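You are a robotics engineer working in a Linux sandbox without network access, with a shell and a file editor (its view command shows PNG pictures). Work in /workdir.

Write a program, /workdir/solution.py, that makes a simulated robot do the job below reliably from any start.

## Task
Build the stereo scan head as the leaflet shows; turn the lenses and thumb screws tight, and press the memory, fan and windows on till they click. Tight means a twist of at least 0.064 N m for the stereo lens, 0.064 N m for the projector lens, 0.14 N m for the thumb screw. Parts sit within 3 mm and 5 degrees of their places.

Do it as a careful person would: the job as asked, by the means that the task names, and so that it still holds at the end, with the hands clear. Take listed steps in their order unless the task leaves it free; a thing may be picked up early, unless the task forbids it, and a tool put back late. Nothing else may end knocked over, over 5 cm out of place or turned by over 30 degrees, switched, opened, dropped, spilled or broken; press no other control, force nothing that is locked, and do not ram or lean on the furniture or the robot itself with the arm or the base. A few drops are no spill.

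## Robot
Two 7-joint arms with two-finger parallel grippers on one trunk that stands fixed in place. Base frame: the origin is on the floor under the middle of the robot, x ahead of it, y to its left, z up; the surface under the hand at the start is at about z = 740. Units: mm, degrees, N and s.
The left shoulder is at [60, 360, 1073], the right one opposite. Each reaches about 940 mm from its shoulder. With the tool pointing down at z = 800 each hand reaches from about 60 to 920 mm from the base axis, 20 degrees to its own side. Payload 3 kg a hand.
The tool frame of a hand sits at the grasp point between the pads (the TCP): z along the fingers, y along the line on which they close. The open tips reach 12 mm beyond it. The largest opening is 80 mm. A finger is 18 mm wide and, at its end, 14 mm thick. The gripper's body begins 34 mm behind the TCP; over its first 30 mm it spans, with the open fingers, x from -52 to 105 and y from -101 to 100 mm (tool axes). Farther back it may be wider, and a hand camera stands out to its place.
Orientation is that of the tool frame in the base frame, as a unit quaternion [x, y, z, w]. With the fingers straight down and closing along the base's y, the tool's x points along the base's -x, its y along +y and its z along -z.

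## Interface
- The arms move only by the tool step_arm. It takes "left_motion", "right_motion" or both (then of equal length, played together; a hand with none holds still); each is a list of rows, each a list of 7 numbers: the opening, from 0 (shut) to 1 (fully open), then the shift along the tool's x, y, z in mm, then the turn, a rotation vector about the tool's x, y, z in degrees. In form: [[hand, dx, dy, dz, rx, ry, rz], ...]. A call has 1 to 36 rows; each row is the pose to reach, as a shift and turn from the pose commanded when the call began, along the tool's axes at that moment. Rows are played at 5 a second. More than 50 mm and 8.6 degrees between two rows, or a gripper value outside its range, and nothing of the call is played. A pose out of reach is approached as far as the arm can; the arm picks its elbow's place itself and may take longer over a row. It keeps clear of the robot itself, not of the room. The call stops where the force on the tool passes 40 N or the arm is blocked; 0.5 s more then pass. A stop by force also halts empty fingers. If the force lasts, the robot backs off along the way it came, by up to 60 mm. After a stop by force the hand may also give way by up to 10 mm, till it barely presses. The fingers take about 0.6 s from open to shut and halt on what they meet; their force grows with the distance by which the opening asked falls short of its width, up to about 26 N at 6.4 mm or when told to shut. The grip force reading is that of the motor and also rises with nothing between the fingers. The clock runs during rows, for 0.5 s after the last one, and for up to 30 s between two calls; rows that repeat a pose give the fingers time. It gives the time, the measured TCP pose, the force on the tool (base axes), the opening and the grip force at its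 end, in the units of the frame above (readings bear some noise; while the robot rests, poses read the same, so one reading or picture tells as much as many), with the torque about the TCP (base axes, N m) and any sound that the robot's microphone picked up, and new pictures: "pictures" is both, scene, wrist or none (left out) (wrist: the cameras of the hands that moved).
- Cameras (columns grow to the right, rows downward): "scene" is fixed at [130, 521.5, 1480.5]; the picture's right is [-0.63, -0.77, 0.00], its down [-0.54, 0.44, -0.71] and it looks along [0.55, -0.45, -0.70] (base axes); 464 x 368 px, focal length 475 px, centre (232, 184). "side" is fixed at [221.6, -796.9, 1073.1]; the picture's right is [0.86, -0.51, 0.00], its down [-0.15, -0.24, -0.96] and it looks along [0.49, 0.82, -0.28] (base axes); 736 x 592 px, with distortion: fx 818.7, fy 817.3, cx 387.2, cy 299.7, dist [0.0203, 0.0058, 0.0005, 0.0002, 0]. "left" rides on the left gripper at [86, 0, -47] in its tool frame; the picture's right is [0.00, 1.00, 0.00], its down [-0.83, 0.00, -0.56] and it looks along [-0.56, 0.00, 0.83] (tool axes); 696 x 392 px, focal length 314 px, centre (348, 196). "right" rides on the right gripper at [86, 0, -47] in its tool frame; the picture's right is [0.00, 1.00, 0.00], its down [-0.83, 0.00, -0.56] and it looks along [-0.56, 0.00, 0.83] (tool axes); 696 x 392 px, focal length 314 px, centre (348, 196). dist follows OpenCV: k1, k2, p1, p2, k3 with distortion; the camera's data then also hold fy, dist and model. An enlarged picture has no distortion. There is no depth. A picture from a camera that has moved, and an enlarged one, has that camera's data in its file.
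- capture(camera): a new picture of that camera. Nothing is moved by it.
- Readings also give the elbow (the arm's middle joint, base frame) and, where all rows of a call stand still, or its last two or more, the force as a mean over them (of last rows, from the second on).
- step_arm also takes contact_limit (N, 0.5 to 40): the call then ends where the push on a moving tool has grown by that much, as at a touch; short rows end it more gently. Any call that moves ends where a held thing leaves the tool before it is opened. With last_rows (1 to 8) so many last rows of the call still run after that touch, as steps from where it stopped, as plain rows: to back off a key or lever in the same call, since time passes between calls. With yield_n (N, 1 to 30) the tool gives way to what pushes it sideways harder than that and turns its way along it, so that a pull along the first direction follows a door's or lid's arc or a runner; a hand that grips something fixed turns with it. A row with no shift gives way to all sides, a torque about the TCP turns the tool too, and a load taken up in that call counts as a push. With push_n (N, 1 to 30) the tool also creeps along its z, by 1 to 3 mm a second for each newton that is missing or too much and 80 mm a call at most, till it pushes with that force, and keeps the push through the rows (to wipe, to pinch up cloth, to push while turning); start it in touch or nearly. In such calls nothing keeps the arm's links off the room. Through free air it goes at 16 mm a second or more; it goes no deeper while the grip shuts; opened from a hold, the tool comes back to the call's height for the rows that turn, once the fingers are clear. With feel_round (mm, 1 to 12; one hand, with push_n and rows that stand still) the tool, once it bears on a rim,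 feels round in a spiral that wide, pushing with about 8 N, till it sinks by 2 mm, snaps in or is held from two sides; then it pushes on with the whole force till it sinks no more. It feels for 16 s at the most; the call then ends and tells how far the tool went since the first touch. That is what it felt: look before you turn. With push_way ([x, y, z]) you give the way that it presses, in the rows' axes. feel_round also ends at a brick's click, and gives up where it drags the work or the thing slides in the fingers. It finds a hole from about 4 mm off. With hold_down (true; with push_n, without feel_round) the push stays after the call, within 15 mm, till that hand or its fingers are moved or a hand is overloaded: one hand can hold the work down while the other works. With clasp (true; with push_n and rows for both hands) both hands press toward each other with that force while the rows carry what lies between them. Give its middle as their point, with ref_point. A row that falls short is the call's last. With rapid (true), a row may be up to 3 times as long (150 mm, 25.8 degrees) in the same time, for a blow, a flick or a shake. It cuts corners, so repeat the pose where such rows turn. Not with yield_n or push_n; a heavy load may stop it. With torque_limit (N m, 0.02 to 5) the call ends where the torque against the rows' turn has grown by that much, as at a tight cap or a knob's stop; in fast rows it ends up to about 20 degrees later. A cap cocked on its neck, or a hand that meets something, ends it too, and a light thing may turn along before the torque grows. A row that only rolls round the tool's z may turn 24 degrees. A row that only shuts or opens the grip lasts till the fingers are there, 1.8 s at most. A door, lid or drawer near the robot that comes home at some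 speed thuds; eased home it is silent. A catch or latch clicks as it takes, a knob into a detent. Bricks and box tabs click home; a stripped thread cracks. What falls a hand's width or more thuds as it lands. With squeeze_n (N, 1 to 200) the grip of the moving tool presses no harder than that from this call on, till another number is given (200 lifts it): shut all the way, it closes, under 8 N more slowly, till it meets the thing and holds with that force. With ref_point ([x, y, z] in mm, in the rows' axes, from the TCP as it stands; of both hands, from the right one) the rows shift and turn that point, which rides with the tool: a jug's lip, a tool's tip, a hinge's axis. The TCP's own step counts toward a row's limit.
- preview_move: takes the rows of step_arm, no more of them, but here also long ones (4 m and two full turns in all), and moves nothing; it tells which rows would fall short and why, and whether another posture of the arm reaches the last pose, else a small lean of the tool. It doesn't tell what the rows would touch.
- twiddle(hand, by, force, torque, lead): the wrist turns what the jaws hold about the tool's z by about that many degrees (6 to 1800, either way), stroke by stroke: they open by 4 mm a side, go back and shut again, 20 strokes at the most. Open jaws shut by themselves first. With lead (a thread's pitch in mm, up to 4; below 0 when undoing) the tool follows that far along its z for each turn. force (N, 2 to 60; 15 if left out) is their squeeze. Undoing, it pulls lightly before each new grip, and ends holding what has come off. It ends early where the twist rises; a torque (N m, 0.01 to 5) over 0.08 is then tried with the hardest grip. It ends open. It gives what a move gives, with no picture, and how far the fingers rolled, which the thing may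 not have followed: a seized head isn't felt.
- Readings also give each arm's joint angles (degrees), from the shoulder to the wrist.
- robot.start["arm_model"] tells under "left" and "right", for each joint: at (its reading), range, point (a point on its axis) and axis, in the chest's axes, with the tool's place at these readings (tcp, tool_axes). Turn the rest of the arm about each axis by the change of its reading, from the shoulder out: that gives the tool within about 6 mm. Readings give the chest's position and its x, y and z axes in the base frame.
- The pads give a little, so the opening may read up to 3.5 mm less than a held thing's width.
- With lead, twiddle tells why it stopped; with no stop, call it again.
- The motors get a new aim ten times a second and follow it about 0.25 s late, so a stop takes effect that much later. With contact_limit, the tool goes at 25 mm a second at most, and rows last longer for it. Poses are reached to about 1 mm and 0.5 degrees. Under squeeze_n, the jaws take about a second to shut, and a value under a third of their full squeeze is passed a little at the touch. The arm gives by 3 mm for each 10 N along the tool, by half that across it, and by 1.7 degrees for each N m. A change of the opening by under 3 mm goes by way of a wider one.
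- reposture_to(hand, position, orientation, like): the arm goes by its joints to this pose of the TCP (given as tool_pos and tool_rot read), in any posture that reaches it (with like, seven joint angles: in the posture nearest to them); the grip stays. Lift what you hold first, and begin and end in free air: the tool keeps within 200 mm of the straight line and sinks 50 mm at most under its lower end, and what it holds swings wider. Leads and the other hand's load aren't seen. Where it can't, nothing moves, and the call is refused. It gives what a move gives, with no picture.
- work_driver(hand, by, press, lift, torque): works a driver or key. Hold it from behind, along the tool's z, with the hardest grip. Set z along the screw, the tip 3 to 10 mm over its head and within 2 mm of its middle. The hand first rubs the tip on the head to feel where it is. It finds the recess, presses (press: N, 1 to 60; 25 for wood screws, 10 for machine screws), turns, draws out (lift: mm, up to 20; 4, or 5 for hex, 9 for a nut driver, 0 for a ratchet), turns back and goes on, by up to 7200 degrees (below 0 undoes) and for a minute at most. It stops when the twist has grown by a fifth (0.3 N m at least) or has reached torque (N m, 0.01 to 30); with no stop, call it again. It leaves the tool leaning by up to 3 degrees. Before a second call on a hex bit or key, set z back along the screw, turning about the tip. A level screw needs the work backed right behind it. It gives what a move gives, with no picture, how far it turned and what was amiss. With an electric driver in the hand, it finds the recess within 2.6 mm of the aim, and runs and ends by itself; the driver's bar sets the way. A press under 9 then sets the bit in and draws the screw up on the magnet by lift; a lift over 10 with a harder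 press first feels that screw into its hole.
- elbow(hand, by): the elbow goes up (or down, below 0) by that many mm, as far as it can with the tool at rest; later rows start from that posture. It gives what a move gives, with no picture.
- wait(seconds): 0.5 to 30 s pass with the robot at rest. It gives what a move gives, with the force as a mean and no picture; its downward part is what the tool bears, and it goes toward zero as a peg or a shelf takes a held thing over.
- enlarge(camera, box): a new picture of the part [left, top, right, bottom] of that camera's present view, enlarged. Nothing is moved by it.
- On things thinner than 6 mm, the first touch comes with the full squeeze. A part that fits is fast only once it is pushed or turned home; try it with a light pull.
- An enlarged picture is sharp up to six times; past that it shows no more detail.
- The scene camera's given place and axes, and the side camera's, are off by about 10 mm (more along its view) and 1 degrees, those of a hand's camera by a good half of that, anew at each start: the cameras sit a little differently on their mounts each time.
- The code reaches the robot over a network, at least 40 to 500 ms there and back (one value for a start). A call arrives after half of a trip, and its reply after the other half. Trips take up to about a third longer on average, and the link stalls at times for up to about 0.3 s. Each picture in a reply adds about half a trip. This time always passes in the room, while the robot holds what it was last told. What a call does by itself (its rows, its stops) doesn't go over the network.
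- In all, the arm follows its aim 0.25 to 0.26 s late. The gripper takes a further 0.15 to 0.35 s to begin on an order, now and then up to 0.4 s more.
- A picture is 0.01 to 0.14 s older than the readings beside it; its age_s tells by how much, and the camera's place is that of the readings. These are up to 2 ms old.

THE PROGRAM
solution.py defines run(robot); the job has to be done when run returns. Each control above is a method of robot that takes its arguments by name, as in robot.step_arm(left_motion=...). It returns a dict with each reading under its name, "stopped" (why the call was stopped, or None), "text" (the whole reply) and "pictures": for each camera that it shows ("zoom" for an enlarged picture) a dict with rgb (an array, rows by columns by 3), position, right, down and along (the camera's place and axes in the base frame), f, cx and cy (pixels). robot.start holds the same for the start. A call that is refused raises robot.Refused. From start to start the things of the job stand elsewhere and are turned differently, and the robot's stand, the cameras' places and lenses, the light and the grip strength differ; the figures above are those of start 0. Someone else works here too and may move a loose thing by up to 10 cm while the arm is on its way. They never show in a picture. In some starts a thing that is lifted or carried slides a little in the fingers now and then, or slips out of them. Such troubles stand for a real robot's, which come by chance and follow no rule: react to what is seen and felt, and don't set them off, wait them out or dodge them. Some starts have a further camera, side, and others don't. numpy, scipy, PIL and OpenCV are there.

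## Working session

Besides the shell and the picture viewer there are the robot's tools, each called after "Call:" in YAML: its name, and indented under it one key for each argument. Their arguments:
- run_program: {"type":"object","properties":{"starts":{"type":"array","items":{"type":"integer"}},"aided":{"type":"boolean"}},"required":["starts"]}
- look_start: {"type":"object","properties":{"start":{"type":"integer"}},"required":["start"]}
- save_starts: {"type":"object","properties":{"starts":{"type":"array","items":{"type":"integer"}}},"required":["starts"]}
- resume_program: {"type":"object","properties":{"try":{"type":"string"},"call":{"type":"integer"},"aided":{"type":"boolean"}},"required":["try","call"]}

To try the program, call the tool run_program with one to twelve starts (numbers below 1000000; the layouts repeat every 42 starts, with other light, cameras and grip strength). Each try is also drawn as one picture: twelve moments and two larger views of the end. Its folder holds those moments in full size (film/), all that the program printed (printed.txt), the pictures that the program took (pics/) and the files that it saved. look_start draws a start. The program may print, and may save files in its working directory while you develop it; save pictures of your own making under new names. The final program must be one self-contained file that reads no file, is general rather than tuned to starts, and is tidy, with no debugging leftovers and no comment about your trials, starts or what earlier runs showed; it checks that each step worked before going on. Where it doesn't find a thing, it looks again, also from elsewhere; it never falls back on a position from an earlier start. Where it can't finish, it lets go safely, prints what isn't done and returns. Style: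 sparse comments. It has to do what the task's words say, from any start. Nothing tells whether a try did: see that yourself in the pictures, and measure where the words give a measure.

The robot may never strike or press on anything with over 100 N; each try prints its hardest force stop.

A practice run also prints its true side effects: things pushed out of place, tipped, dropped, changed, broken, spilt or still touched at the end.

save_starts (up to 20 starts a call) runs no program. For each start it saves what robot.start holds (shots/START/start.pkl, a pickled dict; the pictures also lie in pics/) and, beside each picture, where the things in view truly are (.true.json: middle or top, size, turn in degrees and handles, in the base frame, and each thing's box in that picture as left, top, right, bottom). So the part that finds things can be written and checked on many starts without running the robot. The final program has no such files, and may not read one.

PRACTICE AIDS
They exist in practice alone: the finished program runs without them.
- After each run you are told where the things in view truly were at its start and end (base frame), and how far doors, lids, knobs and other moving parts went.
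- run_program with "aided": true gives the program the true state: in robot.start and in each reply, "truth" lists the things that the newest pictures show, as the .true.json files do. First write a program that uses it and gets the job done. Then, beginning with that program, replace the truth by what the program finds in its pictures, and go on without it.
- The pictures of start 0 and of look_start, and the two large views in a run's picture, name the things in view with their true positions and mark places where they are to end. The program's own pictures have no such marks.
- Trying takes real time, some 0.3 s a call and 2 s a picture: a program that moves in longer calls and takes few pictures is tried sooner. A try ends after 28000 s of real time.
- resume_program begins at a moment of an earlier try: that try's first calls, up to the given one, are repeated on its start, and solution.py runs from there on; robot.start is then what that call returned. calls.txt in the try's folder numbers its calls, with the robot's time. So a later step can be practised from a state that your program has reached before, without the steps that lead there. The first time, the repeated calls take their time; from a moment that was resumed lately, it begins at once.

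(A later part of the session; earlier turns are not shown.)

View /tmp/m.png

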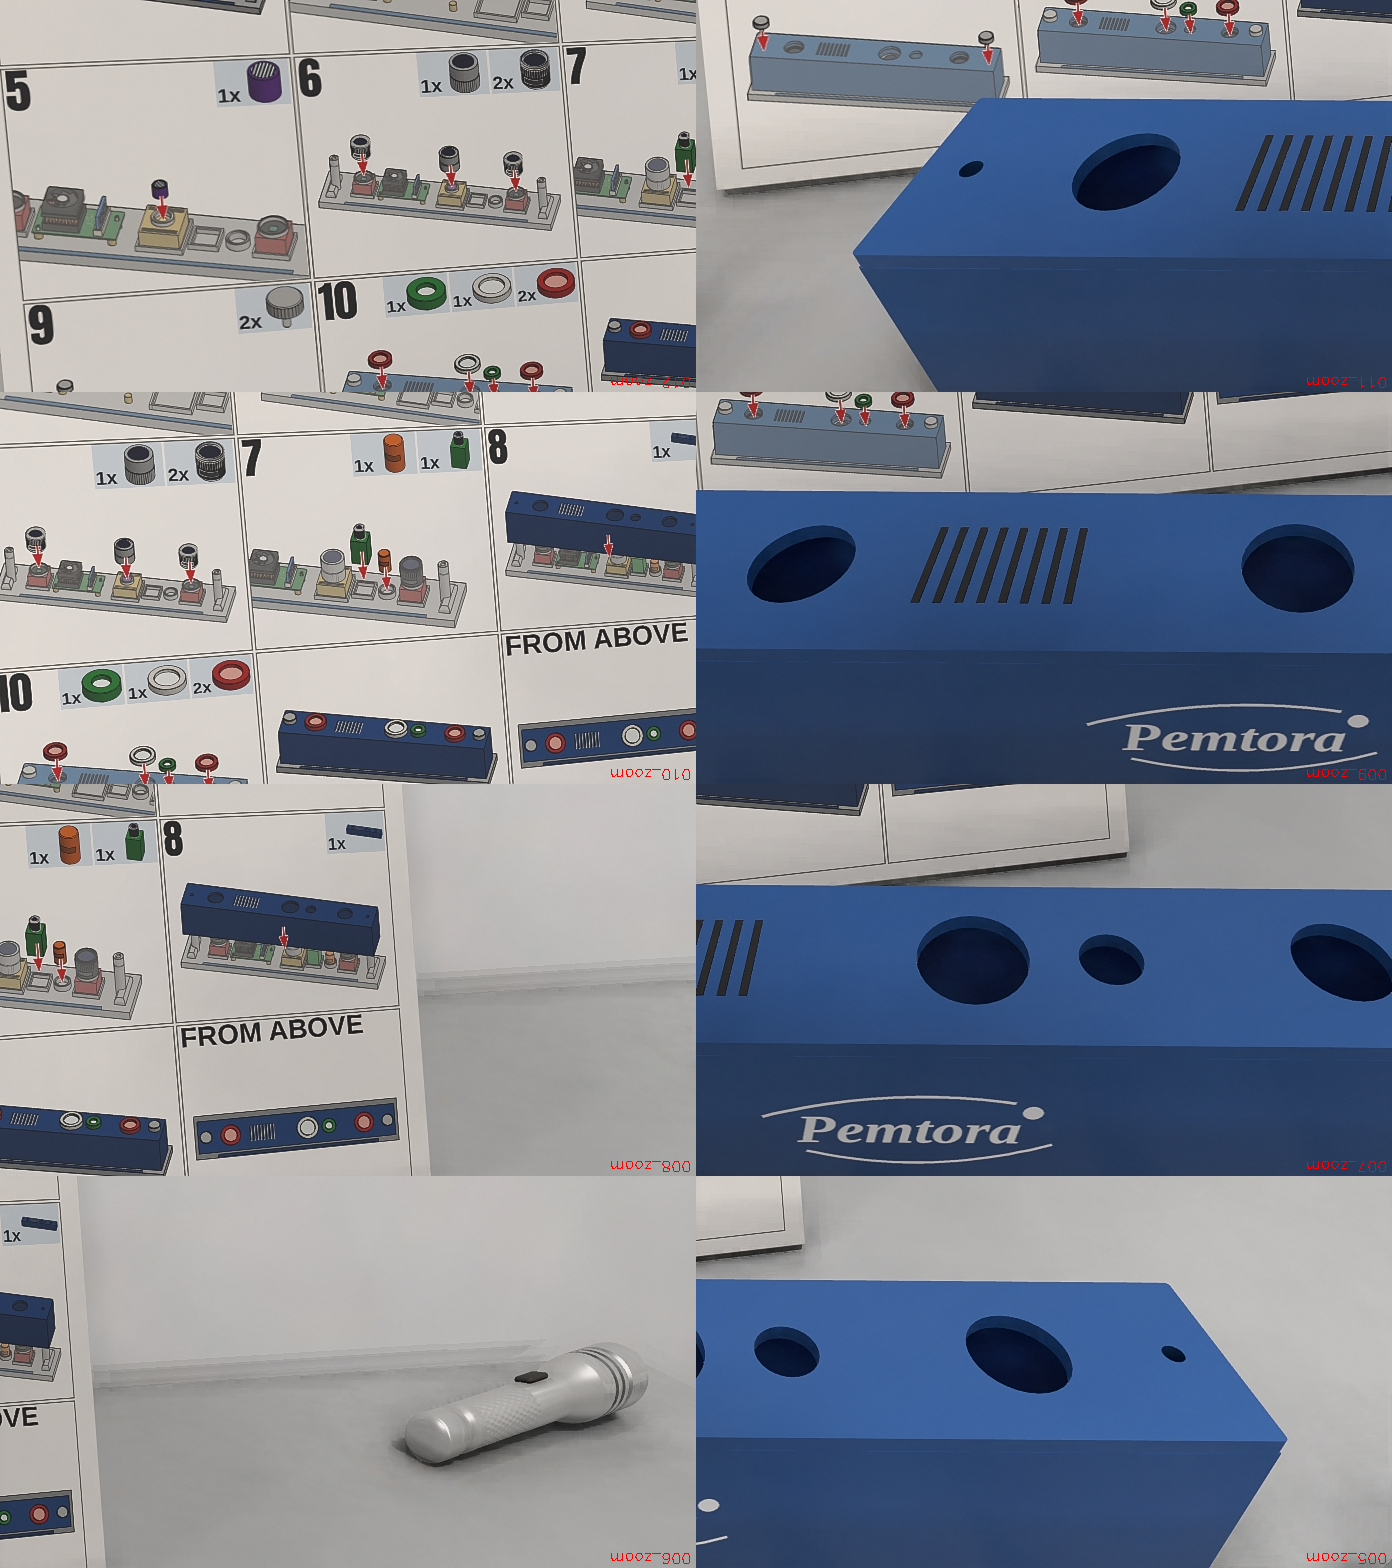

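```bash
cd /workdir; grep -n "note(" src/*.py | wc -l; awk 'length>120 && !/^ *note\(/ {print FILENAME":"FNR": "$0}' src/*.py | sed 's/^src\///'
```

```text
16
b_vision.py:165:         ray = np.concatenate([(np.asarray(uv) - self.centre) / self.f, np.ones(np.shape(uv)[:-1] + (1,))], -1) @ C[:3, :3].T
b_vision.py:170:         return ((uv > margin) & (uv < self.size - 1 - margin)).all(-1) & unhidden(points, self.camera[:3, 3], self.blockers)
c_things.py:14:         self.radius = max(math.hypot(abs(s[1]) + s[3], abs(s[2]) + s[4]) if s[0] == 'box' else abs(s[1]) + s[3] for s in self.solids)
c_things.py:23:     return Kind(name, [rod(outer, 5, 13), ring(inner, 13)], 0, (colour, 11, 0.3), (0, 7.2, 13, 2 * outer, 2 * outer), [rod(outer - 5, 0, 5)])
c_things.py:26: TRIM = [rect(300, 5.5, 16, 0, -35.75)] + [rod(3.75, 16, 24.8, x, y) for x, y in ((-96, -16), (-96, 16), (-28, 9), (-28, -16))]
c_things.py:31: COVER = Kind('cover', [box(369, 58, 0, 73)] + [ring(r, 73, x) for r, x in ((2.6, -170), (14, -125), (16, 18), (9, 58), (14, 125), (2.6, 170))],
c_things.py:34:                                  ring(2.15, 1.6, -34, -16), ring(2.15, 1.6, 34, 9)], 360, ('green', 2, 0.2), (-13, 3, 11, 33.6, None))
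c_things.py:38: SCREW = Kind('thumb screw', [rod(10.6, 15.2, 24.4), rod(2, 0.8, 12)], 0, ('white', 24, 0), (0, 13.5, 24.4, 21.2, 21.2), [rod(5.3, 12, 15.2)], 1.0)
c_things.py:40: FULL_RACK = Kind('rack', RACK.solids + [box(3, 32, 25, 42), rod(10.6, 21.4, 30.6, -36), rod(10.6, 21.4, 30.6, -76)], 360, ('blue', 34, 0.02))
c_things.py:41: PROJECTOR = Kind('pattern projector', [box(37.3, 41.3, 0.9, 24), rod(11, 24, 30)], 180, ('yellow', 18, 0.4), (0, 9, 23.8, 42, 38))
c_things.py:42: CAMERA = Kind('camera module', [box(29.3, 29.3, 0.9, 26.4), rod(15, 26.6, 31.8), ring(12.9, 31.8)], 90, ('red', 16, 0.08), (0, 9, 26, 30, 30))
c_things.py:44: LENS = Kind('stereo lens', [rod(14.9, 3.6, 34), ring(12.2, 34)], 0, ('black', 20, 0.4), (0, 21, 34, 29.5, 29.5), [rod(12.5, 0, 3.6)])
c_things.py:47: TEXTURE = Kind('texture camera', [box(21.5, 21.5, 0.8, 40), rod(7, 40, 57)], 90, ('green', 24, 0.25), (0, 20, 40, 22, 22))
c_things.py:56: HUES = {'red': (-20, 11), 'orange': (11, 36), 'yellow': (36, 62), 'green': (85, 165), 'blue': (198, 238), 'purple': (250, 300)}
c_things.py:97:     grid = np.stack(np.meshgrid(corner[0] + np.arange(540), corner[1] + np.arange(1240), [z], indexing='ij'), -1)[:, :, 0]
c_things.py:133:     return [pose(*(m[::-1] + corner), floor, -90) for s, m in zip(stats[1:], middles[1:]) if s[4] > 25 and s[2:4].max() < largest]
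c_things.py:143:     T = search(kind.model, T, views, radius, 2.0 if radius > 5 else 1.0, np.arange(-(span // stride), span // stride + 1) * stride)
c_x_fallen.py:8:         xs, ys, zs = (low + (np.arange(n) + 0.5) * (high - low) / n for low, high in ((x - a, x + a), (y - b, y + b), (z0, z1))
c_x_fallen.py:12:             points.append(face[signed_distance([s], face) < 0.01]), normals.append(np.tile([0, 0, up], (len(points[-1]), 1)))
c_x_fallen.py:24:         self.model, self.solids = Model(dict.fromkeys(kind.model.shapes + kind.solids + marks), gap=kind.model.gap), kind.solids
c_x_fallen.py:44:             free = view.shows(points) & unhidden(self.points[pick] + 0.3 * self.normals[pick], eye, [(np.eye(4), self.solids)])
c_x_fallen.py:59:     (BOARD, [], ['green'], ('grey', box(33.6, 33.6, 2, 11, -13)), (None, rect(30, 30, 11, -13)), ('grey', box(8.1, 37.1, 2, 9.3, 22))),
c_x_fallen.py:68:     (BEAM_LENS, [ring(11, 0), ring(15.5, 16.8)], ['grey'], ('ribbed', rod(15.5, 0.5, 16.8)), ('grey smooth', rod(15.5, 17, 33.5))),
c_x_fallen.py:91:         maps.update(grey=1 - vivid, pale=(1 - vivid) * light, black=(1 - vivid) * (1 - light), ribbed=ribbed, smooth=1 - ribbed)
c_x_fallen.py:102:             rim = np.array([(math.cos(t), math.sin(t)) for t in np.arange(12) * math.pi / 6] if kind == 'rod' else [(1, 1), (1, -1), (-1, 1), (-1, -1)])
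c_x_fallen.py:128:     edges = cv2.morphologyEx(np.uint8(steep > 3 + 3 * np.median(steep)), cv2.MORPH_CLOSE, disc(9)) * colour_map(view, 'grey')
c_x_fallen.py:129:     edges *= on_table * (1 - 0.6 * shadow(view, things, 4)) * (1 - shadow(view, [t for t in things if t.kind is not CHASSIS], 2))
c_x_fallen.py:130:     on_blue = shadow(view, covers, -2) > shadow(view, [t for t in others if t.kind is not CHASSIS and t.middle[2] > TABLE + 80], 2)
c_x_fallen.py:145:         blurred = cv2.GaussianBlur(np.float32(strangeness(kind, v, things, leaflet)), (0, 0), 0.6 * min(size[2], 22) * scale)
c_x_fallen.py:170:         weight = np.maximum((unit(v.camera[:3, 3] - points) * (normals @ T[:3, :3].T)).sum(-1) - 0.25, 0) * v.shows(points)
c_x_fallen.py:174:     word = np.float32(np.tile(cv2.putText(np.zeros((49, 90), np.uint8), 'DRY', (22, 28), cv2.FONT_HERSHEY_SIMPLEX, 0.72, 1, 2), 2))
c_x_fallen.py:192:             v.blockers = [(T, [s]) for T, solids in v.blockers for s in solids if unhidden(ball, v.camera[:3, 3], [(T, [s])]).mean() < 0.97]
c_x_fallen.py:213:         return [turn(r) for r in patch([-angle, 0, angle], [-angle, 0, angle], [0] if self.kind.round else [-angle, 0, angle])]
c_x_fallen.py:239:         twins = [turn(faces[1])] if kind.round else [turn(r) @ pose(yaw=yaw) for yaw in range(0, kind.period, 90) for r in faces]
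c_x_fallen.py:241:         found += [M @ foot for M in best_of((rough(T @ half @ R @ inv(foot @ half), 1.5, 3) for T in found for R in twins), 6)]
d_arm.py:22:     return [s for k in (-1, 1) for s in (box(20, 15, -10, 11, 0, k * (half + 7)), box(22, 22, -40, -10, 0, k * (half + 17)))]
d_arm.py:165:         like = [-self.sign * math.degrees(math.atan2(offset[1], offset[0])), 0, 0, 120, 0, 60, float(self.wrist_turn(self.at)) - 48]
d_arm.py:168:                                               orientation=[float(x) for x in Rotation.from_matrix(self.at[:3, :3]).as_quat()]))
d_arm.py:217:         return self.play([here @ pose(yaw=a) @ inv(here) @ self.aim for a in turns], push_n=force, push_way=way, **options)
d_arm.py:232:         return View(dict(picture, position=apply(self.at, CAMERA_AT)), self.mount, [(self.at, finger_solids(self.width))])
e_plan.py:6:                        patch(np.linspace(70, 102, 5), np.linspace(-20, 20, 5), [-35]), patch([108], [-20, 0, 20], [-58, -75]),
e_plan.py:28:     fingers = [s for k in (-1, 1) for s in (box(18, 14, -6, 12, 0, k * (half + 7)), box(21, 22, -34, -6, 0, k * (half + 15)))]
e_plan.py:29:     return fingers + [box(64, 202, -100, -34), box(20, 64, -90, -55, -42), box(40, 12, -70, -52, 52), box(38, 40, -75, -35, 89), rod(50, -260, -100)]
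e_plan.py:101:     cost = np.array([abs(arm.wrist_turn(H)) / 150 + 3 / arm.spare_reach(H) if arm.reaches(H) else np.inf for H in hands])
e_plan.py:105:         room = obstacles.clearance(np.array([np.r_[apply(H, skin), arm.wrist(H) + WRIST] for H in np.array(hands)[able]]))
e_plan.py:119:     """The cheapest grasp that serves both at `start` and at `goal`. For a part with no front the goal's yaw is chosen."""
e_plan.py:161:                 grasps = [rolled @ grasp_pose(COVER, yaw, tips, pitch) for yaw in (0, 180) for pitch in PITCHES for tips in (52, 56)]
e_x_rescue.py:26:     touch = [np.c_[dx, dz][sure & (np.abs(y - side) < 0.3) & (k * normals[:, 1] > 0.95)] for k, side in ((-1, low), (1, high))]
e_x_rescue.py:27:     if not (len(touch[0]) and len(touch[1])) or high - low > 66 or np.abs(y[between] - (low + high) / 2).max() > (high - low) / 2 + 3:
e_x_rescue.py:61:         level = points[:, 2].min() + share * np.ptp(points[:, 2]) + 9 * (math.cos(math.radians(lean)) + abs(math.sin(math.radians(lean))))
e_x_rescue.py:66:             yield Plan(abs(lean) / 40 + np.ptp(across) / 8, grasp=inv(T) @ H @ pose(y=(across.min() + across.max()) / 2), width=round(np.ptp(across)), loose=True)
e_x_rescue.py:129:         goals = [resting(kind, pose(yaw=yaw_of(spot) + yaw) @ tipped, spot) for yaw in range(0, 360, 360 if kind is COVER else 30)]
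e_x_rescue.py:160:                 room = min(room, signed_distance(hand_solids(still.width), apply(T, hand_skin(moving.width + 7) - [0, 0, back])).min())
e_x_rescue.py:187:             if way.cost + other.cost < bound and other.arm is not way.arm and way.grasp[:3, 2] @ other.grasp[:3, 2] < 0.2 and len(fitting) < 6:
e_x_rescue.py:205:         return fit_in(way, goal, kind.period, obstacles) if kind in RACKED else set_down(kind, way, np.eye(4), spot, obstacles)
e_x_rescue.py:217:         return way._replace(goal=there, cost=way.cost + stance_cost(way.arm, [there @ way.grasp], way.width + 10, obstacles, -1.5)[0])
f_job.py:30: KIT = ((COVER, 1, 0), (FULL_RACK, 1, 1), (BOARD, 1, 1), (SINK, 1, 1), (FAN, 1, 1), (RED, 2, 1), (GREEN, 1, 1), (WHITE, 1, 1),
f_job.py:31:        (PROJECTOR, 1, -1), (CAMERA, 2, -1), (TEXTURE, 1, -1), (CARTRIDGE, 1, -1), (SLIDE, 1, -1), (LENS, 2, -1), (BEAM_LENS, 1, -1))
f_job.py:38: STATIONS = np.array([(x, k * y, TABLE + 15) for x, y in ((600, 140), (600, 400), (820, 130), (800, 400), (620, 620)) for k in (1, -1)])
f_job.py:56:         return [(t.T, t.kind.solids) for t in self.things if t not in subjects and distance(t.T, near) < t.kind.radius + 150]
f_job.py:84:                 detours = (pose(*by * aside) @ line[int(t * len(line))] for by in (40, -40, 80, -80) for t in (0.5, 0.75))
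f_job.py:115:         above = [hand_pose(thing.middle + [0, 0, 110], yaw_of(wish @ DOWN) + yaw) @ pose(-x) for yaw in range(0, 360, 45) for x in (20, 50)]
f_job.py:123:             poses = [hand_pose(point, yaw, pitch) @ pose(*-(CAMERA_AT + span * CAMERA_WAY)) for yaw in range(0, 360, 30) for pitch in tried]
f_job.py:124:             poses = [H for H, cost in zip(poses, stance_cost(arm, poses, 80, obstacles) + awkward(arm, poses)) if cost < 2.5]
f_job.py:128:         worth = np.array([0.1 + unhidden(ball, apply(H, CAMERA_AT), blockers).mean() - abs(arm.wrist_turn(H)) / 2000 for H in poses])
f_job.py:174:             self.things += [Thing(RACK, T), Thing(MEMORY, T @ pose(z=18))] + [Thing(SCREW, T @ pose(u, 0, 6.2)) for u in (-36, -76)]
f_job.py:205:         T = None if kind is FULL_RACK else Sighting(kind, views, last[:3, 3], self.obstacles()).follow(raised(last, -40), 90, 40)
f_job.py:291:         spots.sort(key=lambda T: 0.05 * distance(T, cover.T) - min(15, max(a.spare_reach(T @ middle) for a in self.arms)))
f_job.py:293:             swept = np.array([apply(raised(cover.T + t * (T - cover.T), 18), COVER.skin) for t in np.linspace(0.2, 1, 9)])
f_job.py:295:                     and stance_cost(way.arm, [T @ way.grasp], 76, obstacles) < 5 and self.choose(cover, T, goal).cost < 6):
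f_job.py:305:             return direct if direct.cost < 3 else cheapest([self.draw_near(thing, goal), direct._replace(cost=direct.cost + 20)])
f_job.py:322:         near = [t for t in self.things if t.stands and t.kind.grip and t.kind not in (*RACKED, COVER) and t is not thing and t not in self.named.values()]
f_job.py:369:         if not arm.move((backed(stop, 22), 10), (stop, 5), contact_limit=8) and np.linalg.norm((arm.at - stop)[:3, 3]) > 2.5:
f_job.py:381:         T = fit(thing.kind.model, thing.T, [view], np.array([2, 2, 0.3, 0.02, 0.02, 0.05]), arm.at @ pose(z=5) @ PAD_PLANE)
f_job.py:427:         options = (set_down(thing.kind, way, T, spot, self.obstacles(thing)) for T in (np.eye(4), lying_flat(thing.kind, thing.T)))
f_job.py:428:         self.put_down(arm, thing.stood if thing.stood is not None else next((w.goal for w in options if w.arm), resting(thing.kind, thing.T, spot)))
f_job.py:530:         """Turns the part in the fingers, stroke by stroke, till its twist has risen at the thread's end. Tells whether it has."""
f_job.py:582:         return support(thing.kind.model, thing.T, [view])[0] > 0.45 and distance(place, thing.T) < 3 and off < (2 if thing.kind is SLIDE else 4.5)
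f_job.py:623:             return self.insert(way.arm, step, yaw_of(inv(goal) @ way.goal)) if home else self.put_down(way.arm, way.goal)
g_run.py:10:         print(f'Stopped, because {reason}. Not done:', ', '.join(step.name for step in STEPS if step.name not in job.named))
```

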